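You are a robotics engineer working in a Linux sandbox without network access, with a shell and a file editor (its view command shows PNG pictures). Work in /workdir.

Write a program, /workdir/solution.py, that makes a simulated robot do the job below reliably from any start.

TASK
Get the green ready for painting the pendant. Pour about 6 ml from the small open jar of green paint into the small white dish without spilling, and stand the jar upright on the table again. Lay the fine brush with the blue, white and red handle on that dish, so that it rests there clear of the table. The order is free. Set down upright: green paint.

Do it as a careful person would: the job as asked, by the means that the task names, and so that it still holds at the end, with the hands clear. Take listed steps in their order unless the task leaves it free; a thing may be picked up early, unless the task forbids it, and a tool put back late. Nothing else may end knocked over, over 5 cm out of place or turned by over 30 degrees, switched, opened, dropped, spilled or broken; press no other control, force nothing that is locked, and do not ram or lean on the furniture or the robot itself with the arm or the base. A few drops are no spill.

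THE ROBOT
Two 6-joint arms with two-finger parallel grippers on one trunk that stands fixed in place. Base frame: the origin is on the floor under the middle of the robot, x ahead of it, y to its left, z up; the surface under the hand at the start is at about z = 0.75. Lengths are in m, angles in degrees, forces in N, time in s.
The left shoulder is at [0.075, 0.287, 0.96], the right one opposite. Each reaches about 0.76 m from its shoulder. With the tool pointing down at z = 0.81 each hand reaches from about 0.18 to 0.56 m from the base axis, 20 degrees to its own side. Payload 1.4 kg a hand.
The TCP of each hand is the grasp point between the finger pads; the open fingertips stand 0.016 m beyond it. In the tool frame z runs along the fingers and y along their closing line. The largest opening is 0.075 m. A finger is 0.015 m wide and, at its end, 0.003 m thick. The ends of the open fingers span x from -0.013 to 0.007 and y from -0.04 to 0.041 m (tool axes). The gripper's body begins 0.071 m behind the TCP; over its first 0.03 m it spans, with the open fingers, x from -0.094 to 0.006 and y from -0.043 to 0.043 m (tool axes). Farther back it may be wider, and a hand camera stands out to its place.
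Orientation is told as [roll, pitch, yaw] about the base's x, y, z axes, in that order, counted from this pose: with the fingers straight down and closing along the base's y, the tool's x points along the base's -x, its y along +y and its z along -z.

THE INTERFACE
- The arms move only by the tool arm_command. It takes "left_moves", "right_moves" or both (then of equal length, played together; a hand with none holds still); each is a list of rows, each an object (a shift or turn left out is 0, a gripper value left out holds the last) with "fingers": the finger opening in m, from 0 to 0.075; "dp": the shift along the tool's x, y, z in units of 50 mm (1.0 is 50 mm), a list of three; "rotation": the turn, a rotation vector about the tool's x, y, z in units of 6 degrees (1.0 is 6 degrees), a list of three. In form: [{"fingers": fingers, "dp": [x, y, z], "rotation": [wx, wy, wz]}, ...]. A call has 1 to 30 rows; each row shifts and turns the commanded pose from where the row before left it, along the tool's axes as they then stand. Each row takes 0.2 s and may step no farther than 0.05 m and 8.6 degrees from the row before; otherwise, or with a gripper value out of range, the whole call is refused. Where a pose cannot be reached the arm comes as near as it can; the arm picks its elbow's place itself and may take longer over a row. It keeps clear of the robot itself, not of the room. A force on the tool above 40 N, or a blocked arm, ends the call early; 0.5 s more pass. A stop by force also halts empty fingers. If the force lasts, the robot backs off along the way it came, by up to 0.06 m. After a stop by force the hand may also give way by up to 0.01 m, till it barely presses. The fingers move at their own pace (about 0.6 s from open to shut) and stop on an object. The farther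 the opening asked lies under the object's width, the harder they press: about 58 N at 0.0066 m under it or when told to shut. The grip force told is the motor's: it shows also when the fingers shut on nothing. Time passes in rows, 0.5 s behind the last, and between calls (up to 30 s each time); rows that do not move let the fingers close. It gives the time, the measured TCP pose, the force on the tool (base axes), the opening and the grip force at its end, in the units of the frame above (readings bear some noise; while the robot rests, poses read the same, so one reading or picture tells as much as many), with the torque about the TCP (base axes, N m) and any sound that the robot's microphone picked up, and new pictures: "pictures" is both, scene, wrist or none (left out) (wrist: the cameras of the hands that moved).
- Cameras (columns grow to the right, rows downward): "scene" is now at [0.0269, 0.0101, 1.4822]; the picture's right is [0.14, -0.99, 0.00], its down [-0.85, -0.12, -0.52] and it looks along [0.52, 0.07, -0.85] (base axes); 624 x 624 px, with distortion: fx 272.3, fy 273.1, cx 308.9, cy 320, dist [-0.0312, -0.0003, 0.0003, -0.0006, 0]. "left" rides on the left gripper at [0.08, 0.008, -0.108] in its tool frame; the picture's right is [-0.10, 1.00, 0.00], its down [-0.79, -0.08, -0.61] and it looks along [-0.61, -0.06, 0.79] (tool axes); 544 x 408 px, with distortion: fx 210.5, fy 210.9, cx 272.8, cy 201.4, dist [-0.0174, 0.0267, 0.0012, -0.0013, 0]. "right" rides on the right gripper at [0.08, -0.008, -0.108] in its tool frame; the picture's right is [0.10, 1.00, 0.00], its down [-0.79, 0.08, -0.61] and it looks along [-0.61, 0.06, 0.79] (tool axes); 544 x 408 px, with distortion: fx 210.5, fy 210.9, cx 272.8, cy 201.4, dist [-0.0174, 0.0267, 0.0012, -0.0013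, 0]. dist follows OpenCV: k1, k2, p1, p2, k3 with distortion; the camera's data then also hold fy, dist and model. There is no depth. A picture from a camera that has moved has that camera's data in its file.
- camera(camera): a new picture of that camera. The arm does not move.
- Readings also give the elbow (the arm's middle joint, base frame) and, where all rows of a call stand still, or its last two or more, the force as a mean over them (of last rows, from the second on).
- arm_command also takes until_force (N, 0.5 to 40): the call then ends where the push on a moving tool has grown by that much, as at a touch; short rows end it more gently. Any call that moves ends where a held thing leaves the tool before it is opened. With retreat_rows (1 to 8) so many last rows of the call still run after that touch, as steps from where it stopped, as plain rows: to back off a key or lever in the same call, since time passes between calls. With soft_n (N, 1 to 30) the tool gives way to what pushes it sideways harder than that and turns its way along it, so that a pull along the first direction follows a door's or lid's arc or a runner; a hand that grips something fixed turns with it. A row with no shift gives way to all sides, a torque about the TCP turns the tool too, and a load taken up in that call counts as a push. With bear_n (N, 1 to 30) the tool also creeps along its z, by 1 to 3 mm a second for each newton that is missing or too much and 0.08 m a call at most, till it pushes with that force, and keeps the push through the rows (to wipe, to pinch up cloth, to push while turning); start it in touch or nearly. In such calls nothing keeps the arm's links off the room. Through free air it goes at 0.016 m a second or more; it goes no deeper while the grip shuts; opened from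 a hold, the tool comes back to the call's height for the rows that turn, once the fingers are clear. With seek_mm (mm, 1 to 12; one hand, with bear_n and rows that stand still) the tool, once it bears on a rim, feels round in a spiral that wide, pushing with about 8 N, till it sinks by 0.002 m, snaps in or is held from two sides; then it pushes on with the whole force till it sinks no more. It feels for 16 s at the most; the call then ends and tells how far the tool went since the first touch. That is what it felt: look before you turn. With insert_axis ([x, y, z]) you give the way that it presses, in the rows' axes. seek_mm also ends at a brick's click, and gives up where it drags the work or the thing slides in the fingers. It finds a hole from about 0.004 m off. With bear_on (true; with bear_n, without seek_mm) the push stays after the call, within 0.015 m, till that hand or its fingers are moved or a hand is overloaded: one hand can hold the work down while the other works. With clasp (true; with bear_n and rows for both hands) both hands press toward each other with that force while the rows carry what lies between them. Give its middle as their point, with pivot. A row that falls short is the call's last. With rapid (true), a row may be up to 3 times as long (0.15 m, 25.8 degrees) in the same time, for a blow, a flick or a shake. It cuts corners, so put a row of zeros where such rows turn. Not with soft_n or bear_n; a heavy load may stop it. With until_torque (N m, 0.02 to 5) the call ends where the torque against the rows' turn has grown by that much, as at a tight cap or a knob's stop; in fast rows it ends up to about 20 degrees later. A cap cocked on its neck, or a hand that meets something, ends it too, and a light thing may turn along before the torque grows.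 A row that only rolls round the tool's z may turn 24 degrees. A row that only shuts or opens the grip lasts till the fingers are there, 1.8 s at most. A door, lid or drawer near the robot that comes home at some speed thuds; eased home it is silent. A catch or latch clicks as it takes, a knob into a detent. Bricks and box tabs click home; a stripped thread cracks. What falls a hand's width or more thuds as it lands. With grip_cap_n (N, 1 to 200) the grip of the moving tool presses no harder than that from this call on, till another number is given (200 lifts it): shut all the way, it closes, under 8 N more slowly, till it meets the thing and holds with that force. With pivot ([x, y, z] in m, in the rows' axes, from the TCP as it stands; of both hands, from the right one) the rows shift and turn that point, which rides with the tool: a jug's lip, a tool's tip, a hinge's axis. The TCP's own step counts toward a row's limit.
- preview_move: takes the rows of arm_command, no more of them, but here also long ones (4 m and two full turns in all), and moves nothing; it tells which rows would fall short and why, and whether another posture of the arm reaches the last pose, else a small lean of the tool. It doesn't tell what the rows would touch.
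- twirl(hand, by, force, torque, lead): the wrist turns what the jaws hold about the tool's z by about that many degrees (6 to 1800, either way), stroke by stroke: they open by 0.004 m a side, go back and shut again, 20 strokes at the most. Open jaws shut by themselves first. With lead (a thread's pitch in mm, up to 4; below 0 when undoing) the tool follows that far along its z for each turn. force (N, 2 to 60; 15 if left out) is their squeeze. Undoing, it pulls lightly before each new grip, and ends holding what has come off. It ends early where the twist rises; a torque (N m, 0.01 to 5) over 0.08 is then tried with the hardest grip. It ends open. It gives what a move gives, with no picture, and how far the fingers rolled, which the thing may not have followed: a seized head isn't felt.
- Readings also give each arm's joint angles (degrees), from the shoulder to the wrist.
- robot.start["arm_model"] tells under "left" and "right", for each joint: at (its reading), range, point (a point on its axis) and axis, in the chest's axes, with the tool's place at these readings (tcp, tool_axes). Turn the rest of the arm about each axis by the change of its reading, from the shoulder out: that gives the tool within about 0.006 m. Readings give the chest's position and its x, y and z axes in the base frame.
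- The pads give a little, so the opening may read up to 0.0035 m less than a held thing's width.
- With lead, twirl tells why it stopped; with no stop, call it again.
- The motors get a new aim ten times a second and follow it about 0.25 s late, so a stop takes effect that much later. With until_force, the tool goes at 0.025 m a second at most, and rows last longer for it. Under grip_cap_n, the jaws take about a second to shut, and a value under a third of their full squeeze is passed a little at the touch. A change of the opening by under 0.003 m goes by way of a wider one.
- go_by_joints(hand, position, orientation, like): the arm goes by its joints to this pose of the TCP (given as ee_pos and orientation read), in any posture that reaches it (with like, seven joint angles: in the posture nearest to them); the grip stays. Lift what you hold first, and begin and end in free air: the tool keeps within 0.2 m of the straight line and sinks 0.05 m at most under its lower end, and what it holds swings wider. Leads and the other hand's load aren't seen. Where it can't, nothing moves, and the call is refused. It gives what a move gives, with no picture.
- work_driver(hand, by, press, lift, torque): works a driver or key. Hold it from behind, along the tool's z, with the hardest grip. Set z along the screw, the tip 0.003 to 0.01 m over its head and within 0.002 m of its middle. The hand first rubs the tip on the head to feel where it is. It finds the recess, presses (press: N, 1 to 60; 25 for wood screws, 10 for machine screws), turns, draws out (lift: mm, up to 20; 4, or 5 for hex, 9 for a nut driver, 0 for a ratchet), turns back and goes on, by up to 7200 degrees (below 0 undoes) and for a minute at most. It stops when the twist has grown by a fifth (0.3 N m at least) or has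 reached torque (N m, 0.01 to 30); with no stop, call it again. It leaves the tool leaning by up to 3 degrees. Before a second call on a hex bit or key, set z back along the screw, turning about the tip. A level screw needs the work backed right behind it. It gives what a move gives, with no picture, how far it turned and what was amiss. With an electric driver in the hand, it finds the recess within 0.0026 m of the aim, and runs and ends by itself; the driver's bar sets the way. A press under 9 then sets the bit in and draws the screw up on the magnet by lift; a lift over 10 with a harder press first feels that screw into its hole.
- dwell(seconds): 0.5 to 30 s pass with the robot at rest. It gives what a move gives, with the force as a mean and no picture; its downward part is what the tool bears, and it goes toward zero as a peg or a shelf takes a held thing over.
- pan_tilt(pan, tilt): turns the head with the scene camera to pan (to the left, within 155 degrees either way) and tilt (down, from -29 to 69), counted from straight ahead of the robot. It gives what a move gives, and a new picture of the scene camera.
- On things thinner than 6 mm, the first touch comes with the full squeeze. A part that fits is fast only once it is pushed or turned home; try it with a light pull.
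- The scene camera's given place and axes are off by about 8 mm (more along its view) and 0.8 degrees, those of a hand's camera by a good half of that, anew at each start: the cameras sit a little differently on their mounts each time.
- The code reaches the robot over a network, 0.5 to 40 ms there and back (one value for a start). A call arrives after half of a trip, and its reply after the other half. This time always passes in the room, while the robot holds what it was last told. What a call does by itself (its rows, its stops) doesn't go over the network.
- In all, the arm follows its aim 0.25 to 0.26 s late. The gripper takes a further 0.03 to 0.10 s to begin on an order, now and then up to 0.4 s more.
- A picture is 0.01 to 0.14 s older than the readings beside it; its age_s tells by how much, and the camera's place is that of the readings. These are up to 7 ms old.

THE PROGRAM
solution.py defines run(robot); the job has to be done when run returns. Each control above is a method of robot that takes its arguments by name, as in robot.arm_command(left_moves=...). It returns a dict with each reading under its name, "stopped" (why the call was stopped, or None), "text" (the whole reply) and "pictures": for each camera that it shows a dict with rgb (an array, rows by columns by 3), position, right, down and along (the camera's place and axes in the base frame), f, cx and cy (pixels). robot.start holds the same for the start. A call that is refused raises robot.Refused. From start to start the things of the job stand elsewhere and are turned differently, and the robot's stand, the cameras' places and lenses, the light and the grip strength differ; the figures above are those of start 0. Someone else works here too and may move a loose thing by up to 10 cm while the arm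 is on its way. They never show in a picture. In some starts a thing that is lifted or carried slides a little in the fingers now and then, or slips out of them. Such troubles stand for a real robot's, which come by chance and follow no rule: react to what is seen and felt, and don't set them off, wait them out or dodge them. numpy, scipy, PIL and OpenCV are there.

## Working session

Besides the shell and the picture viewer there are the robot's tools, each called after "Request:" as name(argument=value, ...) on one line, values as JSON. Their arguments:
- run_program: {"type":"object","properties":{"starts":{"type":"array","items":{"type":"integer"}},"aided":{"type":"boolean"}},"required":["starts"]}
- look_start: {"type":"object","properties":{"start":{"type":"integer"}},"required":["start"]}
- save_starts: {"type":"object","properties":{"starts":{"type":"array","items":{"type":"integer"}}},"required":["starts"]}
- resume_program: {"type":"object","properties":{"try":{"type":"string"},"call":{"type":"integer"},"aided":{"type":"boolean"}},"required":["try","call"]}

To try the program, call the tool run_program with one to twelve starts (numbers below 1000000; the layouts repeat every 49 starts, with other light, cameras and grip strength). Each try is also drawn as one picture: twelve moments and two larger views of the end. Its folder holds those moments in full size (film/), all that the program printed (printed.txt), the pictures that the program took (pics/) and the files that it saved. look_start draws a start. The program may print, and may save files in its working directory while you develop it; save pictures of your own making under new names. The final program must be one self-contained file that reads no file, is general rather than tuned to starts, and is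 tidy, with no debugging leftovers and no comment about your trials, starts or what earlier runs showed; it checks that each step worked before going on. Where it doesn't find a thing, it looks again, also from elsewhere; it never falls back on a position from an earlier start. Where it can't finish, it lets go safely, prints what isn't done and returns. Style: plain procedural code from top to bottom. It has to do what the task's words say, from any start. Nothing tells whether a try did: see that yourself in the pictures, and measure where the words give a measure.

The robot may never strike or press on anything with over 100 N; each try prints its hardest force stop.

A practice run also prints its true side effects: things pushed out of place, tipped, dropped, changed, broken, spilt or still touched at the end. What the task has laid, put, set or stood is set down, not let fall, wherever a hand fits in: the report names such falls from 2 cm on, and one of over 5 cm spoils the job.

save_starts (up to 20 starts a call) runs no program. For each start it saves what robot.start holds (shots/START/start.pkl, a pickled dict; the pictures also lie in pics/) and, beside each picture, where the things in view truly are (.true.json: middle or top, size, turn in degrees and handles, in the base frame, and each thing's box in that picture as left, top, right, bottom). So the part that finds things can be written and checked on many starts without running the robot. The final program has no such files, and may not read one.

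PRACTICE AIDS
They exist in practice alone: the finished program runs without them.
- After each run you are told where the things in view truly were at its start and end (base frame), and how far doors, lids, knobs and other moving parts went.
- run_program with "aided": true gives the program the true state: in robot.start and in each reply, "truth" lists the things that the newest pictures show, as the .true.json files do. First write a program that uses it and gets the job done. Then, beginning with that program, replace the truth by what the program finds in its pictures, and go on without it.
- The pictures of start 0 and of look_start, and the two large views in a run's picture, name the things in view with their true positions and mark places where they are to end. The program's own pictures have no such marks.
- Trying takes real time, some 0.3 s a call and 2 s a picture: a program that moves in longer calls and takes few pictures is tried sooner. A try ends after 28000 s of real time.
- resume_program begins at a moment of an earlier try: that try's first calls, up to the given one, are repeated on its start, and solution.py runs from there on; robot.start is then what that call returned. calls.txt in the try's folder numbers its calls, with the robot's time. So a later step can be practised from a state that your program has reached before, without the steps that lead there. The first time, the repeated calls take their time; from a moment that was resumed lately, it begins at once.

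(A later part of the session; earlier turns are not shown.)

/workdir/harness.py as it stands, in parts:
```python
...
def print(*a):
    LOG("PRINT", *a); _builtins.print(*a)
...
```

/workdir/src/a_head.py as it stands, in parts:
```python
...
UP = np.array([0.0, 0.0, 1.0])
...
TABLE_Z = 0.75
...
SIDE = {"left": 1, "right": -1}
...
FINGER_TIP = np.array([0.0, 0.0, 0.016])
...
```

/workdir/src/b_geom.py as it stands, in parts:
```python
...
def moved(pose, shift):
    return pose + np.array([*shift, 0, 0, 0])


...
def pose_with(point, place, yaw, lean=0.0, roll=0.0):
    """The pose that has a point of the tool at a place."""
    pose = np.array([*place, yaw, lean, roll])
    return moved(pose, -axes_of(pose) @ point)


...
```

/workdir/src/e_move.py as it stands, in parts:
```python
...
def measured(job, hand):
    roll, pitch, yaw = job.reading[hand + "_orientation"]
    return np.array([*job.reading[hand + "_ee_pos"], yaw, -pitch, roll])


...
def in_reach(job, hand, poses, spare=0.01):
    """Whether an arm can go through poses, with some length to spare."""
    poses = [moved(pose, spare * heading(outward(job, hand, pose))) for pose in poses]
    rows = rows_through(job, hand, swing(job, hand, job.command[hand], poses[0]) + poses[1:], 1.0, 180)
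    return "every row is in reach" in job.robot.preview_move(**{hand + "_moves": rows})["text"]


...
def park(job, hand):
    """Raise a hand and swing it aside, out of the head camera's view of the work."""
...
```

```bash
cd /workdir && cat src/e_move.py src/h_run.py && cat exp/p2.py && cat harness.py build.py summ.sh
```

```text
# ---------------------------------------------------------------- moving

class Setback(Exception):
    """A step did not work; the scene has to be looked at afresh."""


def measured(job, hand):
    roll, pitch, yaw = job.reading[hand + "_orientation"]
    return np.array([*job.reading[hand + "_ee_pos"], yaw, -pitch, roll])


def shoulder(job, hand):
    return np.array(job.robot.start["arm_model"][hand]["point"][0]) + job.robot.start["chest position"]


def outward(job, hand, point):
    """Yaw from a shoulder toward a point."""
    return yaw_of(point[:3] - shoulder(job, hand))


def swing(job, hand, start, goal, spacing=0.15):
    """Poses that lead on from a start to a goal round the shoulder, so that they stay within reach."""
    centre = shoulder(job, hand)
    ends = []
    for pose in (start, goal):
        out = outward(job, hand, pose)
        ends.append([out, gap(pose, centre), pose[2], wrap(pose[3] - out), pose[4], pose[5]])
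    count = int(np.max(np.abs(np.subtract(*ends)) / [100, 1, 1, 200, 200, 200]) / spacing) + 1
    return [np.array([*at_height(centre + heading(out) * radius, z), out + twist, lean, roll])
            for out, radius, z, twist, lean, roll in np.linspace(*ends, count + 1)[1:]]


def rows_through(job, hand, poses, stride, turn):
    """Rows that lead the commanded pose through poses, by at most a stride and a turn each."""
    rows = []
    for pose, goal in zip([job.command[hand], *poses], poses):
        shift = to_tool(pose, goal[:3])
        rotation = Rotation.from_matrix(axes_of(pose).T @ axes_of(goal)).as_rotvec()
        count = int(max(np.linalg.norm(shift) / stride, np.degrees(np.linalg.norm(rotation)) / turn)) + 1
        for index in range(count):
            step = Rotation.from_rotvec(-rotation * index / count).apply(shift) / count
            rows.append({"dp": (step / 0.05).tolist(), "rotation": (np.degrees(rotation) / count / 6).tolist()})
    return rows


def in_reach(job, hand, poses, spare=0.01):
    """Whether an arm can go through poses, with some length to spare."""
    poses = [moved(pose, spare * heading(outward(job, hand, pose))) for pose in poses]
    rows = rows_through(job, hand, swing(job, hand, job.command[hand], poses[0]) + poses[1:], 1.0, 180)
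    return "every row is in reach" in job.robot.preview_move(**{hand + "_moves": rows})["text"]


def has_leeway(job, hand, poses, margin):
    """Whether poses stay in reach if they turn out farther, nearer, or closer to the trunk by a margin."""
    toward_trunk = [moved(pose, -margin * heading(0)) for pose in poses]
    return (in_reach(job, hand, poses, margin) and in_reach(job, hand, poses, -margin)
            and in_reach(job, hand, toward_trunk, 0))


def send_rows(job, hand, rows, **options):
    """Play rows, and check that the hand still has what it held."""
    job.reading = job.robot.arm_command(**{hand + "_moves": rows}, **options)
    if job.held and job.held.hand == hand and job.reading[hand + "_width"] < 0.5 * job.held.width:
        name, job.held = job.held.name, None
        job.command[hand] = measured(job, hand)
        raise Setback(f"the {name} has left the fingers")


def move(job, hand, poses, stride=0.01, turn=5.0):
    """Lead a tool through poses; tell whether it got there."""
    rows = rows_through(job, hand, poses, stride, turn)
    for first in range(0, len(rows), 30):
        send_rows(job, hand, rows[first:first + 30])
        if job.reading["stopped"] or "out of reach" in job.reading["text"]:
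            job.command[hand] = measured(job, hand)
            return False
    job.command[hand] = poses[-1]
    return True


def swing_to(job, hand, pose, stride=0.03):
    for _ in range(2):
        if move(job, hand, swing(job, hand, job.command[hand], pose), stride, 7):
            return
    raise Setback(f"the {hand} arm did not get where it was sent")


def nudge(job, hand, shift):
    return move(job, hand, [moved(job.command[hand], shift)])


def reach_for(job, hand, pose):
    """Move slowly to a pose, or as near to it as leaves the elbow a little bent."""
    for short in np.arange(0, 0.03, 0.002):
        goal = moved(pose, -short * heading(outward(job, hand, pose)))
        if in_reach(job, hand, [goal], 0.004):
            move(job, hand, [goal], 0.004)
            return
    raise Setback(f"the {hand} arm does not reach so far")


def set_fingers(job, hand, opening):
    send_rows(job, hand, [{"fingers": opening}] * 3)
    return job.reading[hand + "_width"]


def lower_to_touch(job, hand):
    """Lower a tool in small steps till it stops following, and ease off a step."""
    heights = [measured(job, hand)[2]]
    for _ in range(22):
        if not nudge(job, hand, -TOUCH_STEP * UP) and job.reading["stopped"]:
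            return
        heights.append(measured(job, hand)[2])
        push = job.reading[hand + "_ft_force"][2]
        steps = 2 if push > 5 else 3 if push > 2.5 else 5
        if len(heights) > steps and heights[-1 - steps] - heights[-1] < 0.6 * TOUCH_STEP:
            nudge(job, hand, TOUCH_STEP * UP)
            return
    raise Setback(f"the {hand} hand met nothing on its way down")


def hand_picture(job, hand):
    send_rows(job, hand, [{"dp": [0, 0, 0]}], pictures="wrist")
    picture = dict(job.reading["pictures"][hand])
    picture["position"] = picture["position"] + axes_of(measured(job, hand)) @ job.camera_shift[hand]
    return picture


def rise(job, hand):
    """Lift a hand out from among the things on the table, a little toward where the arm has most room."""
    for _ in range(3):
        pose = job.command[hand]
        if pose[2] > TRAVEL_Z - 0.03:
            return
        outward_by = np.interp(gap(pose, shoulder(job, hand)), [0.4, 0.7], [0.01, -0.03])
        move(job, hand, [at_height(moved(pose, outward_by * heading(outward(job, hand, pose))), TRAVEL_Z - 0.02)])
    raise Setback(f"the {hand} hand cannot be lifted")


def park(job, hand):
    """Raise a hand and swing it aside, out of the head camera's view of the work."""
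    rest = np.array([0.34, 0.44 * SIDE[hand], TABLE_Z + 0.27, 0, 50, 0])
    if np.linalg.norm(job.command[hand][:3] - rest[:3]) > 0.02:
        rise(job, hand)
        swing_to(job, hand, rest, 0.04)
        job.command[hand] = measured(job, hand)


def calibrate_camera(job, hand):
    """Find where a hand's camera sits on its mount, from the open fingers in its picture."""
    pose = measured(job, hand)
    picture = hand_picture(job, hand)
    picture["position"] = to_tool(pose, picture["position"])
    for key in ("right", "down", "along"):
        picture[key] = axes_of(pose).T @ picture[key]
    shift, quality = fit_fingers(picture, job.reading[hand + "_width"])
    LOG("camera", hand, shift, quality)
    if quality > 0.3 and np.linalg.norm(shift) < 0.02:
        job.camera_shift[hand] = shift


# ---------------------------------------------------------------- looking over the table

def views(job):
    """Pictures of the table, first from the head and then from the hands."""
    for pan, tilt in ((0, 60), (20, 50), (-20, 69)):
        job.reading = job.robot.pan_tilt(pan=pan, tilt=tilt)
        yield job.reading["pictures"]["scene"]
    for hand, side in SIDE.items():
        swing_to(job, hand, np.array([0.42, 0.08 * side, TABLE_Z + 0.25, 0, 20, 0]))
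        picture = hand_picture(job, hand)
        park(job, hand)
        yield picture


def survey(job, needed):
    """Clear the view and find the dish, and with it the brush, or the jar and the free parts of the table."""
    for hand in SIDE:
        park(job, hand)
    seen = job.seen = dict.fromkeys(("dish", "jar", "brush"))
    for picture in views(job):
        if seen["dish"] is None:
            seen["dish"] = search_dish(picture, WORK_MIDDLE, WORK_HALF)
        if seen["dish"] is None:
            continue
        if needed == "brush":
            seen["brush"] = search_brush(picture, WORK_MIDDLE, WORK_HALF)
        else:
            seen["jar"] = search_jar(picture, WORK_MIDDLE, WORK_HALF, seen["dish"])
        if seen["jar"] is not None:
            job.room = free_room(picture, job.grid, seen["jar"])
        if seen[needed] is not None:
            return
    raise Setback("cannot find the " + ("dish" if seen["dish"] is None else needed))


def room_at(job, point):
    return job.room.flat[gap(job.grid, point).argmin()]


# ---------------------------------------------------------------- the job

def let_go(job):
    """Set down whatever is held, open the hands and take them clear."""
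    if job.held and job.held.name == "jar":
        stand_jar(job, [job.held.hand])
    elif job.held:
        swing_to(job, job.held.hand, moved(job.held.taken, 0.06 * UP), 0.02)
        move(job, job.held.hand, [moved(job.held.taken, 0.01 * UP)])
        lower_to_touch(job, job.held.hand)
        job.held = None
    for hand in SIDE:
        set_fingers(job, hand, min(job.reading[hand + "_width"] + 0.025, 0.07))
        park(job, hand)


def carry_out(job, step):
    """Try a step till it has worked; tell whether it has."""
    for attempt in range(TRIES):
        try:
            if attempt:
                let_go(job)
            step(job)
            return True
        except (Setback, job.robot.Refused) as trouble:
            print("Setback:", trouble)
    return False


def run(robot):
    job = SimpleNamespace(robot=robot, reading=robot.start, command={}, camera_shift={}, held=None, seen={},
                          grid=level_grid(WORK_MIDDLE, WORK_HALF, 0.003), room=None, missed=set())
    for hand in SIDE:
        job.command[hand], job.camera_shift[hand] = measured(job, hand), np.zeros(3)
    for hand in SIDE:
        park(job, hand)
        calibrate_camera(job, hand)
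    for name, step in (("pouring the paint", do_pouring), ("standing the jar upright", do_standing),
                       ("laying the brush on the dish", do_brush), ("taking the hands clear", let_go)):
        if not carry_out(job, step):
            print("Not done:", name)
    LOG("FINAL", survey(job, "jar"), survey(job, "brush"))
LS=[([0.482, -0.114], 180.0, [0.468, 0.062]), ([0.336, -0.071], -138.0, [0.493, 0.167]), ([0.263, -0.183], -51.0, [0.409, 0.089]), ([0.436, -0.137], 2.0, [0.522, 0.119]), ([0.437, -0.175], 15.0, [0.498, 0.121]), ([0.469, -0.142], -68.0, [0.338, -0.053]), ([0.298, -0.121], 68.0, [0.36, 0.186]), ([0.336, -0.146], 173.0, [0.542, 0.057]), ([0.268, -0.078], 91.0, [0.294, 0.132]), ([0.285, -0.188], 137.0, [0.379, 0.143]), ([0.45, -0.156], 142.0, [0.438, 0.088]), ([0.351, -0.169], -66.0, [0.375, 0.074]), ([0.207, -0.196], 58.0, [0.32, 0.11]), ([0.246, -0.052], 77.0, [0.413, 0.156]), ([0.213, -0.142], -53.0, [0.362, 0.174]), ([0.396, -0.103], 68.0, [0.416, 0.124]), ([0.374, -0.081], -127.0, [0.299, 0.076]), ([0.285, -0.09], 134.0, [0.255, 0.1]), ([0.371, 0.041], 110.0, [0.47, 0.128]), ([0.204, -0.109], 78.0, [0.308, 0.102]), ([0.281, -0.086], -2.0, [0.335, 0.137]), ([0.312, -0.143], -38.0, [0.39, 0.247]), ([0.292, -0.174], 39.0, [0.315, 0.028]), ([0.219, -0.102], -98.0, [0.35, 0.08]), ([0.217, -0.104], -141.0, [0.251, 0.118]), ([0.246, -0.219], 37.0, [0.298, 0.081]), ([0.375, -0.165], -19.0, [0.325, 0.053]), ([0.252, -0.117], 42.0, [0.253, 0.115]), ([0.295, -0.157], 107.0, [0.247, 0.086]), ([0.321, -0.148], -115.0, [0.48, 0.071]), ([0.293, -0.089], -36.0, [0.462, -0.022]), ([0.241, -0.149], -117.0, [0.35, 0.178]), ([0.242, -0.04], -175.0, [0.406, -0.029]), ([0.473, -0.077], 102.0, [0.342, 0.09]), ([0.319, -0.222], -112.0, [0.361, 0.124]), ([0.313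, -0.084], -66.0, [0.41, 0.106]), ([0.272, -0.074], 162.0, [0.403, 0.083]), ([0.24, -0.191], 46.0, [0.257, 0.117]), ([0.218, -0.12], 102.0, [0.326, 0.074])]

def run(robot):
    job = SimpleNamespace(robot=robot, reading=robot.start, command={}, camera_shift={}, held=None, seen={}, missed=set())
    for hand in SIDE: job.command[hand] = measured(job, hand)
    for hand in SIDE: park(job, hand)
    for i,(b,yaw,d) in enumerate(LS):
      for dy in ((0,60,120) if b[0]<0.27 else (0,)):
        job.seen={"brush":(np.array([*b,TABLE_Z]),yaw+dy),"dish":np.array([*d,RIM_Z])}
        LOG("CASE",i,dy,_S["n"])
        try: choose_brush_grip(job)
        except Setback: LOG("brush grip NONE")


# ======== development harness ========
import pickle as _pickle, builtins as _builtins, time as _time
DEBUG = {}
_S = {"n": 0, "truth": {}, "t0": _time.time()}
def _fmt(v):
    if isinstance(v, (float, np.floating)): return "%.4g" % v
    if isinstance(v, (np.ndarray, list, tuple)): return "[" + " ".join(_fmt(round(float(x), 4)) if isinstance(x, (float, int, np.number)) else _fmt(x) for x in v) + "]"
    return str(v)
def LOG(*a):
    with open("log.txt", "a") as f: f.write(" ".join(_fmt(x) for x in a) + "\n")
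def print(*a):
    LOG("PRINT", *a); _builtins.print(*a)
def TRUTH(name):
    t = _S["truth"].get(name)
    return t and [t["centre"], t.get("yaw"), t.get("tilt")]
class _Wrap:
    def __init__(s, robot): s.r = robot; s.start = robot.start; s.Refused = robot.Refused; s.last = robot.start
    def __getattr__(s, name):
        def call(**kw):
            r = getattr(s.r, name)(**kw); _S["n"] += 1
            for t in r.get("truth") or []: _S["truth"][t["name"]] = t
            if "left_ee_pos" in r: s.last = r
            if name == "arm_command":
                h = "left" if "left_moves" in kw else "right"
                ex = [l for l in r["text"].split("\n") if not l.startswith(("left_", "right_", "chest", "head", "clock", "stops so")) and "joints allow" not in l]
                LOG("   #%d t=%.1f" % (_S["n"], r["clock"]), h[0] + ("P" if r.get("pictures") else ""), len(kw[h + "_moves"]), r[h + "_ee_pos"], r[h + "_orientation"], "F", r[h + "_ft_force"], "w", r[h + "_width"], r[h + "_grasp_force"], *(["!!"] + ex if ex else []))
            if name == "preview_move": LOG("      pv", list(kw)[0][0], r["text"][:150])
            if r.get("pictures"):
                keep = {k: v for k, v in s.last.items() if k not in ("pictures", "arm_model")}
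                keep.update(pictures=r["pictures"], truth=r.get("truth"))
                _pickle.dump(keep, open("c%03d_%s.pkl" % (_S["n"], list(r["pictures"])[0]), "wb"))
                if name != "arm_command": LOG("   #%d picture" % _S["n"], list(r["pictures"])[0])
            return r
        return call
_run = run
def run(robot):
    w = _Wrap(robot)
    try: _run(w)
    except Exception:
        import traceback; print(traceback.format_exc()[-900:])
    LOG("END calls", _S["n"], "clock", w.last["clock"], "real", _time.time() - _S["t0"])
"""build.py [dev|final] [extra.py]: concatenates src/ into solution.py"""
import sys,glob,re
s=''.join(open(f).read() for f in sorted(glob.glob('/workdir/src/[a-y]_*.py')))
if sys.argv[1]=='dev':
    for f in sys.argv[2:]: s+='\n'+open(f).read()
    s+=open('/workdir/harness.py').read()
else:
    s=''.join(l for l in s.splitlines(True) if not re.match(r'\s*(LOG\(|DEBUG\[)',l))
    assert 'LOG' not in s and 'DEBUG' not in s and 'TRUTH' not in s
compile(s,'solution.py','exec')
open('/workdir/solution.py','w').write(s);print(len(s.splitlines()),'lines')
for d in $(ls -d runs/$1_start* | sort -V); do echo "== $d"; grep -h "^GRIP\|^POUR\|^AREA [1-9]\|^LAID\|^PRINT\|!!\|^END" $d/log.txt | sed 's/ \[[^]]*\] \[[^]]*\] F .*!!/ !!/; s/ hand out of reach, approached as far as the arm can//' | cut -c1-${2:-130}; done
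```

```bash
cd /workdir && awk '/^CASE 12 0/,/^CASE 12 60/' runs/026_start37/log.txt | cut -c1-170 | uniq -c | head -60; echo; awk '/^CASE 19 0/,/^CASE 19 60/' runs/026_start37/log.txt | cut -c1-170 | uniq -c | head -40; cat kin.py | head -60
```

```text
      1 CASE 12 0 243
      1       pv l left hand would fall short: row 7, 8 (row 7: joint 4 at its end (1 is at the shoulder); short by 0.135 m and 19.0 degrees; no clear posture reaches th
      1       pv r every row is in reach
      1       pv r right hand would fall short: row 5, 6 (row 5: the arm would meet the robot's body; short by 0.024 m and 6.0 degrees; no clear posture reaches the last
      1       pv l left hand would fall short: row 7, 8 (row 7: the arm can't take that pose from this posture; short by 0.02 m and 3.0 degrees; no clear posture reaches
      1       pv r right hand would fall short: row 6 (row 6: the arm would meet the robot's body; short by 0.054 m and 0.0 degrees; no clear posture reaches the last po
      1       pv l left hand would fall short: row 7, 8 (row 7: the arm can't take that pose from this posture; short by 0.068 m and 9.0 degrees; no clear posture reache
      1       pv r every row is in reach
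      1       pv r right hand would fall short: row 5, 6 (row 5: the arm would meet the robot's body; short by 0.026 m and 6.0 degrees; no clear posture reaches the last
      1       pv l left hand would fall short: row 8 (row 8: the arm would meet the robot's body; short by 0.077 m and 0.0 degrees; no clear posture reaches the last pos
      1       pv r right hand would fall short: row 6 (row 6: the arm would meet the robot's body; short by 0.071 m and 0.0 degrees; no clear posture reaches the last po
      1       pv l left hand would fall short: row 6, 7, 8 (row 6: joint 4 at its end (1 is at the shoulder); short by 0.065 m and 9.0 degrees; no clear posture reaches 
      1       pv r every row is in reach
      1       pv r right hand would fall short: row 5, 6 (row 5: the arm would meet the robot's body; short by 0.021 m and 6.0 degrees; no clear posture reaches the last
      1       pv l left hand would fall short: row 7, 8 (row 7: joint 4 at its end (1 is at the shoulder); short by 0.08 m and 11.0 degrees; no clear posture reaches the
      1       pv r right hand would fall short: row 6 (row 6: the arm would meet the robot's body; short by 0.06 m and 0.0 degrees; no clear posture reaches the last pos
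      1       pv l left hand would fall short: row 7, 8 (row 7: the arm would meet the robot's body; short by 0.01 m and 1.0 degrees; no clear posture reaches the last p
      1       pv r right hand would fall short: row 6 (row 6: the arm would meet the robot's body; short by 0.076 m and 0.0 degrees; no clear posture reaches the last po
      1       pv l left hand would fall short: row 7, 8 (row 7: joint 4 at its end (1 is at the shoulder); short by 0.031 m and 4.0 degrees; no clear posture reaches the
      1       pv r right hand would fall short: row 6 (row 6: the arm would meet the robot's body; short by 0.069 m and 0.0 degrees; no clear posture reaches the last po
      1       pv l left hand would fall short: row 8 (row 8: the arm would meet the robot's body; short by 0.08 m and 0.0 degrees; no clear posture reaches the last pose
      1       pv r right hand would fall short: row 5, 6 (row 5: the arm would meet the robot's body; short by 0.005 m and 1.0 degrees; no clear posture reaches the last
      1       pv l left hand would fall short: row 6, 7, 8 (row 6: joint 4 at its end (1 is at the shoulder); short by 0.039 m and 6.0 degrees; no clear posture reaches 
      1       pv r every row is in reach
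      1       pv r right hand would fall short: row 5, 6 (row 5: the arm would meet the robot's body; short by 0.01 m and 3.0 degrees; no clear posture reaches the last 
      1       pv l left hand would fall short: row 7, 8 (row 7: joint 4 at its end (1 is at the shoulder); short by 0.044 m and 6.0 degrees; no clear posture reaches the
      1       pv r right hand would fall short: row 5, 6 (row 5: the arm would meet the robot's body; short by 0.004 m and 1.0 degrees; no clear posture reaches the last
      1       pv l left hand would fall short: row 7, 8 (row 7: the arm would meet the robot's body; short by 0.014 m and 2.0 degrees; no clear posture reaches the last 
      1       pv r right hand would fall short: row 5, 6 (row 5: the arm would meet the robot's body; short by 0.008 m and 2.0 degrees; no clear posture reaches the last
      1       pv l left hand would fall short: row 7, 8 (row 7: the arm would meet the robot's body; short by 0.018 m and 3.0 degrees; no clear posture reaches the last 
      1       pv r right hand would fall short: row 5, 6 (row 5: the arm would meet the robot's body; short by 0.005 m and 1.0 degrees; no clear posture reaches the last
      1       pv l left hand would fall short: row 7, 8 (row 7: the arm would meet the robot's body; short by 0.007 m and 1.0 degrees; no clear posture reaches the last 
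      1       pv r right hand would fall short: row 5, 6 (row 5: the arm would meet the robot's body; short by 0.014 m and 3.0 degrees; no clear posture reaches the last
      1       pv l left hand would fall short: row 6, 7, 8 (row 6: joint 4 at its end (1 is at the shoulder); short by 0.016 m and 2.0 degrees; no clear posture reaches 
      1       pv r right hand would fall short: row 6 (row 6: the arm would meet the robot's body; short by 0.075 m and 0.0 degrees; no clear posture reaches the last po
      1 brush grip NONE
      1 CASE 12 60 277

      1 CASE 19 0 540
      1       pv l left hand would fall short: row 7, 8 (row 7: the arm would meet the robot's body; short by 0.007 m and 1.0 degrees; no clear posture reaches the last 
      1       pv r right hand would fall short: row 7 (row 7: the arm would meet the robot's body; short by 0.068 m and 0.0 degrees; no clear posture reaches the last po
      1       pv l left hand would fall short: row 7, 8 (row 7: the arm would meet the robot's body; short by 0.003 m and 0.0 degrees; no clear posture reaches the last 
      1       pv r right hand would fall short: row 7 (row 7: the arm would meet the robot's body; short by 0.075 m and 0.0 degrees; no clear posture reaches the last po
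      1       pv l left hand would fall short: row 7, 8 (row 7: the arm would meet the robot's body; short by 0.005 m and 1.0 degrees; no clear posture reaches the last 
      1       pv r right hand would fall short: row 7 (row 7: the arm would meet the robot's body; short by 0.072 m and 0.0 degrees; no clear posture reaches the last po
      1       pv l left hand would fall short: row 8 (row 8: the arm would meet the robot's body; short by 0.075 m and 0.0 degrees; no clear posture reaches the last pos
      1       pv r right hand would fall short: row 7 (row 7: the arm would meet the robot's body; short by 0.08 m and 0.0 degrees; no clear posture reaches the last pos
      1       pv l left hand would fall short: row 7, 8 (row 7: joint 4 at its end (1 is at the shoulder); short by 0.02 m and 3.0 degrees; no clear posture reaches the 
      1       pv r right hand would fall short: row 7 (row 7: the arm would meet the robot's body; short by 0.063 m and 0.0 degrees; no clear posture reaches the last po
      1       pv l left hand would fall short: row 7, 8 (row 7: the arm would meet the robot's body; short by 0.012 m and 2.0 degrees; no clear posture reaches the last 
      1       pv r right hand would fall short: row 6, 7 (row 6: the arm would meet the robot's body; short by 0.004 m and 1.0 degrees; no clear posture reaches the last
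      1       pv l left hand would fall short: row 7, 8 (row 7: the arm would meet the robot's body; short by 0.008 m and 1.0 degrees; no clear posture reaches the last 
      1       pv r right hand would fall short: row 6, 7 (row 6: the arm would meet the robot's body; short by 0.007 m and 2.0 degrees; no clear posture reaches the last
      1       pv l left hand would fall short: row 7, 8 (row 7: the arm would meet the robot's body; short by 0.009 m and 1.0 degrees; no clear posture reaches the last 
      1       pv r right hand would fall short: row 6, 7 (row 6: the arm would meet the robot's body; short by 0.006 m and 1.0 degrees; no clear posture reaches the last
      1       pv l left hand would fall short: row 7, 8 (row 7: the arm would meet the robot's body; short by 0.004 m and 1.0 degrees; no clear posture reaches the last 
      1       pv r right hand would fall short: row 6, 7 (row 6: the arm would meet the robot's body; short by 0.01 m and 2.0 degrees; no clear posture reaches the last 
      1       pv l left hand would fall short: row 7, 8 (row 7: the arm would meet the robot's body; short by 0.017 m and 3.0 degrees; no clear posture reaches the last 
      1       pv r right hand would fall short: row 7 (row 7: the arm would meet the robot's body; short by 0.079 m and 1.0 degrees; no clear posture reaches the last po
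      1       pv l left hand would fall short: row 7, 8 (row 7: the arm would meet the robot's body; short by 0.016 m and 2.0 degrees; no clear posture reaches the last 
      1       pv r right hand would fall short: row 6, 7 (row 6: the arm would meet the robot's body; short by 0.012 m and 3.0 degrees; no clear posture reaches the last
      1       pv l left hand would fall short: row 7, 8 (row 7: the arm would meet the robot's body; short by 0.011 m and 2.0 degrees; no clear posture reaches the last 
      1       pv r right hand would fall short: row 6, 7 (row 6: the arm would meet the robot's body; short by 0.015 m and 3.0 degrees; no clear posture reaches the last
      1       pv l left hand would fall short: row 7, 8 (row 7: the arm would meet the robot's body; short by 0.014 m and 2.0 degrees; no clear posture reaches the last 
      1       pv r right hand would fall short: row 6, 7 (row 6: the arm would meet the robot's body; short by 0.013 m and 3.0 degrees; no clear posture reaches the last
      1       pv l left hand would fall short: row 7, 8 (row 7: the arm would meet the robot's body; short by 0.008 m and 1.0 degrees; no clear posture reaches the last 
      1       pv r right hand would fall short: row 6, 7 (row 6: the arm would meet the robot's body; short by 0.017 m and 4.0 degrees; no clear posture reaches the last
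      1       pv l left hand would fall short: row 7, 8 (row 7: the arm would meet the robot's body; short by 0.021 m and 4.0 degrees; no clear posture reaches the last 
      1       pv r right hand would fall short: row 6, 7 (row 6: the arm would meet the robot's body; short by 0.009 m and 2.0 degrees; no clear posture reaches the last
      1 brush grip NONE
      1 CASE 19 60 570
import numpy as np
from scipy.spatial.transform import Rotation as Rot
DOWN=np.diag([-1.,1.,-1.])
def rotv(v): return Rot.from_rotvec(v).as_matrix()
def tool_R(yaw,tilt,roll=0):
    return Rot.from_euler('xyz',[roll,-tilt,yaw],degrees=True).as_matrix()@DOWN
def fk(m,q,chest=np.array([0,0,0.96])):
    R=np.eye(3);t=chest.copy();pts=[];axs=[]
    for i in range(7):
        a=np.array(m['axis'][i]);p=np.array(m['point'][i])
        pts.append(R@p+t);axs.append(R@a)
        Ri=rotv(a*np.radians(q[i]-m['at'][i]))
        t=t+R@(p-Ri@p);R=R@Ri
    return R@np.array(m['tcp'])+t,R@np.array(m['tool_axes']).T,np.array(pts),np.array(axs)
def ik(m,p,R,q0,n=60):
    q=np.array(q0,float);lo,hi=np.array(m['range']).T
    for _ in range(n):
        pp,RR,pts,axs=fk(m,q)
        e=np.r_[p-pp,0.2*Rot.from_matrix(R@RR.T).as_rotvec()]
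        if np.linalg.norm(e)<1e-4:break
        J=np.vstack([np.cross(axs,pp-pts).T,0.2*axs.T])
        dq=np.degrees(J.T@np.linalg.solve(J@J.T+1e-4*np.eye(6),e))
        q=np.clip(q+dq*min(1,20/abs(dq).max()),lo,hi)
    return q,np.linalg.norm(e)
```

```bash
cd /workdir && cat src/f_jar.py
```

```text
# ---------------------------------------------------------------- taking the jar and standing it up

def jar_grip(jar, yaw, lean):
    """The pose that holds the jar as low down as the camera under the hand allows."""
    foot = jar - UP * JAR_HEIGHT / 2
    depth = np.interp(lean, [52, 58], [0.006, 0.002])
    pose = pose_with(FINGER_CORNER, foot + 0.005 * UP + depth * heading(yaw), yaw, lean)
    clearance = CAMERA_RADIUS + np.interp(lean, [55, 62], [0.005, 0])
    return moved(pose, UP * max(0, foot[2] + clearance - from_tool(pose, CAMERA)[2]))


def facing_pose(jar, yaw, lean):
    return at_height(backed(jar_grip(jar, yaw, lean), 0.1), TRAVEL_Z - 0.01)


def crowding(job, pose):
    """How badly the fingers and the camera crowd other things at a pose near the table."""
    tips = [from_tool(pose, FINGER_TIP + [0, side * 0.033, 0]) for side in (1, -1)]
    cost = sum(max(0, 0.02 - room_at(job, tip)) for tip in tips) * 60
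    for distance in (0, 0.03):
        camera = from_tool(backed(pose, distance), CAMERA)
        if camera[2] - CAMERA_RADIUS < RIM_Z + 0.012:
            cost += max(0, 0.03 - room_at(job, camera)) * 10
            cost += max(0, DISH_RADIUS + 0.055 - gap(camera, job.seen["dish"])) * 300
    return cost


def choose_grip(job, hand, jar):
    """(yaw, lean) of the least crowded grip on the jar that is in reach, or None."""
    out = outward(job, hand, jar)
    grips = []
    for lean in JAR_LEANS:
        spare = np.interp(lean, [48, 58, 61], [0.015, 0.01, -0.02])
        if in_reach(job, hand, [jar_grip(jar, out, lean)], spare):
            for twist in range(-45, 46, 15):
                cost = abs(twist) / 100 + abs(lean - 43) / 30 + 2 * (lean > POURING_LEAN)
                grips.append((cost + crowding(job, jar_grip(jar, out + twist, lean)), out + twist, lean, spare))
    for cost, yaw, lean, spare in sorted(grips):
        path = [facing_pose(jar, yaw, lean), backed(jar_grip(jar, yaw, lean), 0.06), jar_grip(jar, yaw, lean)]
        if cost < 6 and in_reach(job, hand, path, spare if yaw == out else 0.015):
            LOG("grip", hand, yaw - out, lean, cost)
            return yaw, lean
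    return None


def look_at_jar(job, hand, guess, search):
    jar, quality = fit_jar(hand_picture(job, hand), guess, UP, search)
    LOG("fit_jar", jar, quality, "truth", TRUTH("green paint jar"))
    if quality < 0.45 or abs(jar[2] - JAR_Z) > 0.03:
        raise Setback("the jar is not standing where it was expected")
    return jar


def look_at_held_jar(job):
    """Measure where the jar sits in the fingers, and how far it has slid."""
    held = job.held
    picture = hand_picture(job, held.hand)
    pose = measured(job, held.hand)
    jar, quality = fit_jar(picture, from_tool(pose, held.middle), axes_of(pose) @ held.axis, 0.018)
    if quality > 0.45:
        shift, sight = to_tool(pose, jar) - held.middle, unit(held.middle - CAMERA)
        held.slid += shift - sight * (shift @ sight)
        held.middle += shift
    LOG("held jar", to_tool(pose, jar), quality, np.linalg.norm(held.slid), "truth", TRUTH("green paint jar"))
    return picture


def carrying_pose(job, pose):
    """The pose at the least height at which the held jar and the camera pass over what lies there."""
    jar, camera = from_tool(pose, job.held.middle), from_tool(pose, CAMERA)
    near_dish = (DISH_RADIUS + 0.06, DISH_RADIUS + 0.11)
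    jar_z = JAR_Z + max(np.interp(room_at(job, jar), [0.025, 0.045], [0.028, 0.018]),
                        np.interp(gap(jar, job.seen["dish"]), near_dish, [0.044, 0]))
    camera_z = TABLE_Z + CAMERA_RADIUS + np.interp(gap(camera, job.seen["dish"]), near_dish, [0.044, 0.025])
    return moved(pose, UP * max(jar_z - jar[2], camera_z - camera[2]))


def carry_jar(job, goal, slide_limit=np.inf):
    """Carry the upright jar low, so that a slip does little harm, and look at it after each short leg."""
    hand = job.held.hand
    path = [job.command[hand], *swing(job, hand, job.command[hand], goal, 0.02)]
    for first in range(0, len(path) - 1, 3):
        sag = np.clip(job.command[hand][2] - measured(job, hand)[2], 0, 0.02)
        stride = np.interp(gap(path[first], shoulder(job, hand)), [0.62, 0.7], [0.015, 0.005])
        move(job, hand, [moved(carrying_pose(job, pose), sag * UP) for pose in path[first:first + 4]], stride)
        look_at_held_jar(job)
        if np.linalg.norm(job.held.slid) > slide_limit:
            raise Setback("the jar has slid in the fingers")


def face_jar(job, hand, grip):
    """Bring an open hand before the jar and find the jar with its camera."""
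    set_fingers(job, hand, 0.065)
    swing_to(job, hand, facing_pose(job.seen["jar"], *grip))
    return look_at_jar(job, hand, job.seen["jar"], 0.036)


def close_in(job, hand, jar, yaw, lean):
    """Bring the open fingers round the jar, looking at it after each move; tell where it is."""
    move(job, hand, [facing_pose(jar, yaw, lean), backed(jar_grip(jar, yaw, lean), 0.04)])
    jar = look_at_jar(job, hand, jar, 0.015)
    for attempt in range(6):
        while lean < JAR_LEANS[-1] and not in_reach(job, hand, [jar_grip(jar, yaw, lean)]):
            lean += 1
        goal = jar_grip(jar, yaw, lean)
        miss = (goal - measured(job, hand))[:3]
        # Drawing back makes the soft arm sink, so a grip that is a little deep is left so.
        miss -= np.clip(miss @ heading(yaw), -0.004, 0) * heading(yaw)
        LOG("miss", miss, lean)
        if np.linalg.norm(miss) < 0.002 + 0.001 * attempt:
            return jar
        reach_for(job, hand, np.array([*job.command[hand][:3] + miss, *goal[3:]]))
        jar = look_at_jar(job, hand, jar, 0.012)
    raise Setback("the fingers did not get round the jar")


def take_jar(job, hand, grip):
    """Grip the jar and lift it a little."""
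    jar = face_jar(job, hand, grip)
    jar = close_in(job, hand, jar, *(choose_grip(job, hand, jar) or grip))
    width = set_fingers(job, hand, 0.0)
    if not 0.018 < width < 0.034:
        raise Setback("the fingers did not close on the jar")
    pose = measured(job, hand)
    job.held = SimpleNamespace(name="jar", hand=hand, width=width, lean=pose[4], axis=axes_of(pose).T @ UP,
                               middle=to_tool(pose, jar) * [1, 0, 1], slid=np.zeros(3))
    LOG("GRIP", width, job.reading[hand + "_grasp_force"], job.held.middle, pose[4])
    reach_for(job, hand, moved(pose, 0.03 * UP - 0.008 * heading(pose[3])))
    look_at_held_jar(job)
    job.held.slid = np.zeros(3)


def standing_pose(job, hands):
    """The pose that stands the held jar on the nearest free spot in easy reach of some hands."""
    held, grid, seen = job.held, job.grid, job.seen
    cost = gap(grid, job.command[held.hand]) + 0.3 * gap(grid, seen["jar"]) + 10 * np.maximum(0, 0.05 - job.room)
    cost += 5 * np.maximum(0, 0.14 - gap(grid, seen["dish"]))
    cost += 10 * np.maximum(0, min(seen["jar"][0], seen["dish"][0]) - grid[..., 0])
    for hand in hands:
        cost += 5 * np.maximum(0, np.abs(gap(grid, shoulder(job, hand)) - 0.48) - 0.13)
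    for _ in range(40):
        spot = at_height(grid.reshape(-1, 3)[cost.argmin()], JAR_Z)
        for twist in (0, 20, -20, 40, -40):
            pose = pose_with(held.middle, spot, outward(job, held.hand, spot) + twist, held.lean)
            if crowding(job, pose) < 1 and in_reach(job, held.hand, [backed(pose, 0.06), pose]):
                LOG("stand at", spot, twist, cost.min(), room_at(job, spot))
                return pose
        cost[gap(grid, spot) < 0.025] = np.inf
    return pose_with(held.middle, seen["jar"], outward(job, held.hand, seen["jar"]), held.lean)


def stand_jar(job, hands):
    """Set the held jar down, let go, draw back and see that it stands."""
    held, hand = job.held, job.held.hand
    pose = standing_pose(job, hands)
    carry_jar(job, pose)
    move(job, hand, [pose_with(held.middle, at_height(from_tool(pose, held.middle), JAR_Z + 0.012), *pose[3:])])
    lower_to_touch(job, hand)
    jar = from_tool(measured(job, hand), held.middle)
    LOG("STAND", jar)
    set_fingers(job, hand, 0.06)
    job.held = None
    rise(job, hand)
    look_at_jar(job, hand, jar, 0.015)


# ---------------------------------------------------------------- pouring

def pouring_pose(job, held, dish, way, tilt):
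    """The pose that holds the jar tilted forward, its lip over the dish once paint can run.

    The jar tips across the arm's plane, where the wrist has the range for it.
    """
    roll, roll_from, short = way
    centre, out, lean = shoulder(job, held.hand), outward(job, held.hand, dish), held.lean - tilt
    radius = max(gap(dish, centre) - np.interp(tilt, [50, 72], [short, 0]), np.interp(tilt, [20, 60], [0.39, 0.2]))
    place = at_height(centre + radius * heading(out), dish[2] + np.interp(tilt, [0, 45, 70], [0.065, 0.06, 0.035]))
    lip = held.middle + axes_of([0, 0, 0, 0, held.lean, 0]).T @ JAR_LIP
    wrist_ahead = from_tool(pose_with(lip, np.zeros(3), 0, lean), WRIST)[0]
    roll = np.interp(tilt, [roll_from, 45 + roll_from / 2], [0, SIDE[held.hand] * roll])
    twist = yaw_of(heading(roll) * [np.cos(np.radians(lean)), 1, 0])
    twist += np.degrees(np.arcsin(np.clip(wrist_ahead * heading(twist)[1] / radius, -1, 1)))
    pose = pose_with(lip, place, out + twist, lean)
    return moved(pose, UP * max(0, dish[2] + 0.005 - from_tool(pose, BODY_CORNER)[2]))


def tilting_path(job, held, dish, way, first, last):
    tilts = np.linspace(first, last, int(abs(last - first) / 10) + 2)
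    return [pouring_pose(job, held, dish, way, tilt) for tilt in tilts]


def watching_pose(job, held, dish, way):
    """A pose from which the hand's camera sees the dish past the jar."""
    pose = pouring_pose(job, held, dish, way, WATCH_TILT)
    return moved(pose, 0.02 * UP + 0.05 * heading(pose[3]))


def choose_way(job, held, dish):
    """The best way of pouring that is in reach, with a margin if it can be; or None."""
    for margins in ((0.01, -0.015), (0,)):
        for way in WAYS:
            path = tilting_path(job, held, dish, way, 0, WATCH_TILT) + [watching_pose(job, held, dish, way)]
            path += tilting_path(job, held, dish, way, WATCH_TILT, POUR_TILTS[-1])
            if all(in_reach(job, held.hand, path, margin) for margin in margins):
                LOG("way", held.hand, way, margins)
                return way
    return None


def look_at_dish(picture, guess):
    rough = search_dish(picture, guess, (0.14, 0.14), 0.15)
    dish, quality = fit_dish(picture, guess if rough is None else rough)
    LOG("fit_dish", dish, quality, np.degrees(DEBUG["slope"]), "truth", TRUTH("mixing dish"))
    if quality < 0.5 or abs(dish[2] - RIM_Z) > 0.03:
        raise Setback("the dish is not where it was expected")
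    return dish


def tilt_jar(job, dish, way, goal, turn=5.5):
    held = job.held
    for _ in range(2):
        path = tilting_path(job, held, dish, way, held.lean - job.command[held.hand][4], goal)
        if move(job, held.hand, path, 0.012, turn):
            return


def watch_dish(job, way):
    """Look at the dish past the half-tilted jar, note where it is, and tell the area of the paint in it."""
    move(job, job.held.hand, [watching_pose(job, job.held, job.seen["dish"], way)])
    picture = look_at_held_jar(job)
    job.seen["dish"] = look_at_dish(picture, job.seen["dish"])
    LOG("AREA", paint_area(picture, job.seen["dish"]))
    return paint_area(picture, job.seen["dish"])


def bring_over_dish(job):
    """Bring the jar, half tilted, over the dish; tell the way to pour and the area of the paint there."""
    held = job.held
    for _ in range(3):
        expected = job.seen["dish"]
        carry_jar(job, pouring_pose(job, held, expected, WAYS[0], 0), SLIDE_LIMIT)
        way = choose_way(job, held, expected)
        if way is None:
            break
        tilt_jar(job, expected, way, WATCH_TILT)
        pool = watch_dish(job, way)
        path = tilting_path(job, held, job.seen["dish"], way, WATCH_TILT, POUR_TILTS[-1])
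        if gap(job.seen["dish"], expected) < 0.04 and in_reach(job, held.hand, path, 0):
            return way, pool
        tilt_jar(job, expected, way, 0)
    raise Setback(f"the {held.hand} arm cannot pour where the dish stands")


def pour(job):
    """Pour from the held jar till the pool in the dish is as large as it should be."""
    way, pool = bring_over_dish(job)
    for tilt in POUR_TILTS:
        if pool > 0.8 * POOL_AREA or np.linalg.norm(job.held.slid) > SLIDE_LIMIT:
            break
        tilt_jar(job, job.seen["dish"], way, 70)
        tilt_jar(job, job.seen["dish"], way, tilt, 2.2)
        job.reading = job.robot.dwell(seconds=5)
        LOG("POUR", job.held.lean, job.held.lean - measured(job, job.held.hand)[4], hand_picture(job, job.held.hand) and TRUTH("green paint jar"), TRUTH("mixing dish"))
        tilt_jar(job, job.seen["dish"], way, WATCH_TILT)
        job.reading = job.robot.dwell(seconds=3)
        pool = watch_dish(job, way)
    tilt_jar(job, job.seen["dish"], way, 0)
    if pool < 0.6 * POOL_AREA:
        raise Setback("too little paint is in the dish")


def pouring_hands(job):
    """The hands that can pour where the dish stands, the nearer one first."""
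    jar, dish = job.seen["jar"], job.seen["dish"]
    middle = to_tool(jar_grip(jar, 0, 45), jar)
    hands = sorted(SIDE, key=lambda hand: gap(dish, shoulder(job, hand)))
    return [hand for hand in hands if choose_way(job, SimpleNamespace(hand=hand, lean=45, middle=middle), dish)]


def choose_hand(job, pourers):
    """A hand and its grip on the jar: one that can go on to pour, else the one that reaches the jar best."""
    grips = {}
    for hand in dict.fromkeys([*pourers, *SIDE]):
        grip = choose_grip(job, hand, job.seen["jar"])
        if grip and hand in pourers and grip[1] < POURING_LEAN:
            return hand, grip
        if grip:
            grips[hand] = grip
    if not grips:
        raise Setback("no arm reaches the jar")
    return min(grips.items(), key=lambda entry: gap(job.seen["jar"], shoulder(job, entry[0])))


def do_pouring(job):
    """Take the jar and pour; a jar that is too far off for that is first stood nearer."""
    for _ in range(3):
        survey(job, "jar")
        pourers = pouring_hands(job)
        if not pourers:
            raise Setback("no arm can pour where the dish stands")
        hand, grip = choose_hand(job, pourers)
        take_jar(job, hand, grip)
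        if hand in pourers and job.held.lean < POURING_LEAN + 1 and job.held.width > 0.025:
            pour(job)
            return
        stand_jar(job, [hand] if hand in pourers else [hand, pourers[0]])
    raise Setback("no hand got a hold on the jar that is fit for pouring")


def do_standing(job):
    """Stand the jar up; if it is out of the hand already, see that it stands."""
    if job.held:
        stand_jar(job, [job.held.hand])
    else:
        survey(job, "jar")
        face_jar(job, *choose_hand(job, []))
```

```bash
cd /workdir && cat > exp/p3.py <<'EOF'
def run(robot):
    job = SimpleNamespace(robot=robot, reading=robot.start, command={}, camera_shift={}, held=None, seen={}, missed=set())
    for hand in SIDE: job.command[hand] = measured(job, hand)
    for hand in SIDE: park(job, hand)
    out=open("map.txt","w")
    # least x in reach (cm) for each yaw / lean / tip
    for hand,y in (("right",-0.11),("right",-0.19),("left",-0.11)):
      for lean,tip in ((0,0),(-20,0),(-35,0),(20,0),(40,0),(0,20),(0,-20)):
        line=[]
        for yaw in (range(-60,181,30) if hand=="right" else range(-180,61,30)):
            roll, pitch, yw = Rotation.from_euler("yxz", [-lean,tip,yaw], degrees=True).as_euler("xyz", degrees=True)
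            def ok(x):
                pose=pose_with(FINGER_TIP,np.array([x,y,TABLE_Z+0.07]),yw,-pitch,roll)
                return in_reach(job,hand,[pose,moved(pose,-0.08*UP)],0)
            lo,hi=0.10,0.26
            if not ok(hi): line.append("  --"); continue
            for _ in range(4):
                m=(lo+hi)/2
                if ok(m): hi=m
                else: lo=m
            line.append("%4d"%round(hi*100))
        out.write("%s y=%.2f lean %3d tip %3d: %s\n"%(hand,y,lean,tip,"".join(line))); out.flush()
EOF
python build.py dev exp/p3.py; python - <<'EOF'
import pickle
s=pickle.load(open('/workdir/shots/12/start.pkl','rb'))
print(s['arm_model']['right']['range'])
import json,glob
print(glob.glob('/workdir/shots/12/pics/*'))
for t in json.load(open('/workdir/shots/12/pics/000_scene.true.json')) if True else []: print(t)
EOF
```

```text
1103 lines
[[-148.0, 173.0], [-88.0, 118.0], [0.0, 0.0], [2.0, 175.0], [-88.0, 88.0], [2.0, 178.0], [-118.0, 118.0]]
['/workdir/shots/12/pics/000_scene.png', '/workdir/shots/12/pics/000_left.json', '/workdir/shots/12/pics/000_left.png', '/workdir/shots/12/pics/000_scene.json', '/workdir/shots/12/pics/000_scene.true.json', '/workdir/shots/12/pics/000_right.true.json', '/workdir/shots/12/pics/000_right.png', '/workdir/shots/12/pics/000_left.true.json', '/workdir/shots/12/pics/000_right.json']
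time_s
things
```

Request:
run_program(starts=[12], aided=true)

```text
start 12: the program ran to its end; ended at 10 s after 567 calls; force stops 0; side effects: none; picture: runs/027_start12/film.png
truly, at the start (base frame, m): green paint jar middle [0.523, 0.023, 0.768], turned -44.0 degrees; mixing dish middle [0.32, 0.11, 0.763], turned 110.0 degrees; work table top [0.665, 0.0, 0.75], turned -90.0 degrees; fine paint brush middle [0.207, -0.196, 0.753], turned 58.0 degrees; half-painted pendant middle [0.45, -0.001, 0.751], turned -90.0 degrees; green paint jar lid middle [0.502, -0.097, 0.755], turned -90.0 degrees; flat paint brush middle [0.405, 0.335, 0.754], turned -98.0 degrees; blue paint jar lid middle [0.525, -0.275, 0.785], turned -80.0 degrees; wooden liner brush middle [0.415, -0.345, 0.753], turned 103.0 degrees; blue paint jar middle [0.525, -0.275, 0.768], turned -80.0 degrees; resin brush middle [0.438, 0.335, 0.753], turned -94.0 degrees; red and white earring middle [0.597, -0.174, 0.751], turned 122.0 degrees; cotton bud middle [0.485, -0.36, 0.752], turned 70.0 degrees
truly, at the end (base frame, m): green paint jar middle [0.523, 0.023, 0.768], turned -44.0 degrees; mixing dish middle [0.32, 0.11, 0.763], turned 110.0 degrees; work table top [0.665, 0.0, 0.75], turned -90.0 degrees; fine paint brush middle [0.207, -0.196, 0.753], turned 58.0 degrees; sponge middle [0.43, -0.5, 0.766]; yellow pendant middle [0.48, 0.56, 0.805], turned -90.0 degrees; banding wheel middle [0.48, 0.56, 0.798], turned to -0.0 degrees (shut 0.0, open 360.0); flat paint brush middle [0.405, 0.335, 0.754], turned -98.0 degrees; wooden liner brush middle [0.415, -0.345, 0.753], turned 103.0 degrees; resin brush middle [0.438, 0.335, 0.753], turned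 -94.0 degrees; banding wheel base middle [0.48, 0.56, 0.768], turned -90.0 degrees; cotton bud middle [0.485, -0.36, 0.752], turned 70.0 degrees; pencil middle [0.38, 0.62, 0.754], turned -86.0 degrees; cotton bud middle [0.508, -0.385, 0.752], turned 81.0 degrees; necklace middle [0.522, -0.462, 0.752], turned -90.0 degrees; blue paint jar lid middle [0.525, -0.275, 0.785], turned -80.0 degrees
truly, parts that move: banding wheel turns from 0 (shut) to 360 (open) degrees: -0 at the start, -0 to -0 on the way, -0 at the end
```

```bash
cd /workdir && echo "right yaw: -60..180; left: -180..60"; cat runs/027_start12/map.txt; grep "pv" runs/027_start12/log.txt | sed 's/.*row [0-9]*: //; s/;.*//' | sort | uniq -c; python - <<'EOF'
import json
for t in json.load(open('/workdir/shots/12/pics/000_scene.true.json'))['things']:
    if 'table' in t['name'] or 'fine' in t['name']: print(t)
EOF
```

```text
right yaw: -60..180; left: -180..60
right y=-0.11 lean   0 tip   0:   23  21  18  21  23  23  --  --  --
right y=-0.11 lean -20 tip   0:   21  19  18  19  22  23  --  --  --
right y=-0.11 lean -35 tip   0:   21  19  17  19  21  23  --  --  --
right y=-0.11 lean  20 tip   0:   26  --  --  --  24  23  25  26  --
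right y=-0.11 lean  40 tip   0:   --  --  --  --  25  23  24  --  --
right y=-0.11 lean   0 tip  20:   --  --  26  23  21  21  25  --  --
right y=-0.11 lean   0 tip -20:   21  23  26  --  25  26  --  --  --
right y=-0.19 lean   0 tip   0:   23  20  20  21  23  23  --  --  --
right y=-0.19 lean -20 tip   0:   21  19  17  19  21  23  --  --  --
right y=-0.19 lean -35 tip   0:   21  19  17  19  21  23  --  --  --
right y=-0.19 lean  20 tip   0:   26  --  --  --  24  23  25  --  --
right y=-0.19 lean  40 tip   0:   --  --  --  --  25  23  23  --  --
right y=-0.19 lean   0 tip  20:   --  --  26  23  21  21  24  --  --
right y=-0.19 lean   0 tip -20:   21  23  26  --  25  26  --  --  --
left y=-0.11 lean   0 tip   0:   --  --  --  23  23  21  18  21  --
left y=-0.11 lean -20 tip   0:   --  --  --  --  --  --  18  20  22
left y=-0.11 lean -35 tip   0:   --  --  --  --  --  --  --  20  21
left y=-0.11 lean  20 tip   0:   --  26  26  23  24  --  --  --  --
left y=-0.11 lean  40 tip   0:   --  22  24  23  25  --  --  --  --
left y=-0.11 lean   0 tip  20:   --  --  --  26  25  --  --  --  --
left y=-0.11 lean   0 tip -20:   --  --  --  --  21  23  26  --  --
     53       pv l every row is in reach
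    189       pv r every row is in reach
     17 joint 4 at its end (1 is at the shoulder)
      2 joint 4, 6 at its end (1 is at the shoulder)
     21 joint 6 at its end (1 is at the shoulder)
    283 the arm would meet the robot's body
{'name': 'work table', 'top': [0.665, 0.0, 0.75], 'size': [1.44, 0.59], 'yaw': -90.0}
{'name': 'fine paint brush', 'centre': [0.207, -0.196, 0.753], 'size': [0.19, 0.005, 0.005], 'yaw': 58.0, 'tilt': 0, 'foot_top_z': [0.75, 0.755], 'box': [332, 364, 391, 383]}
```

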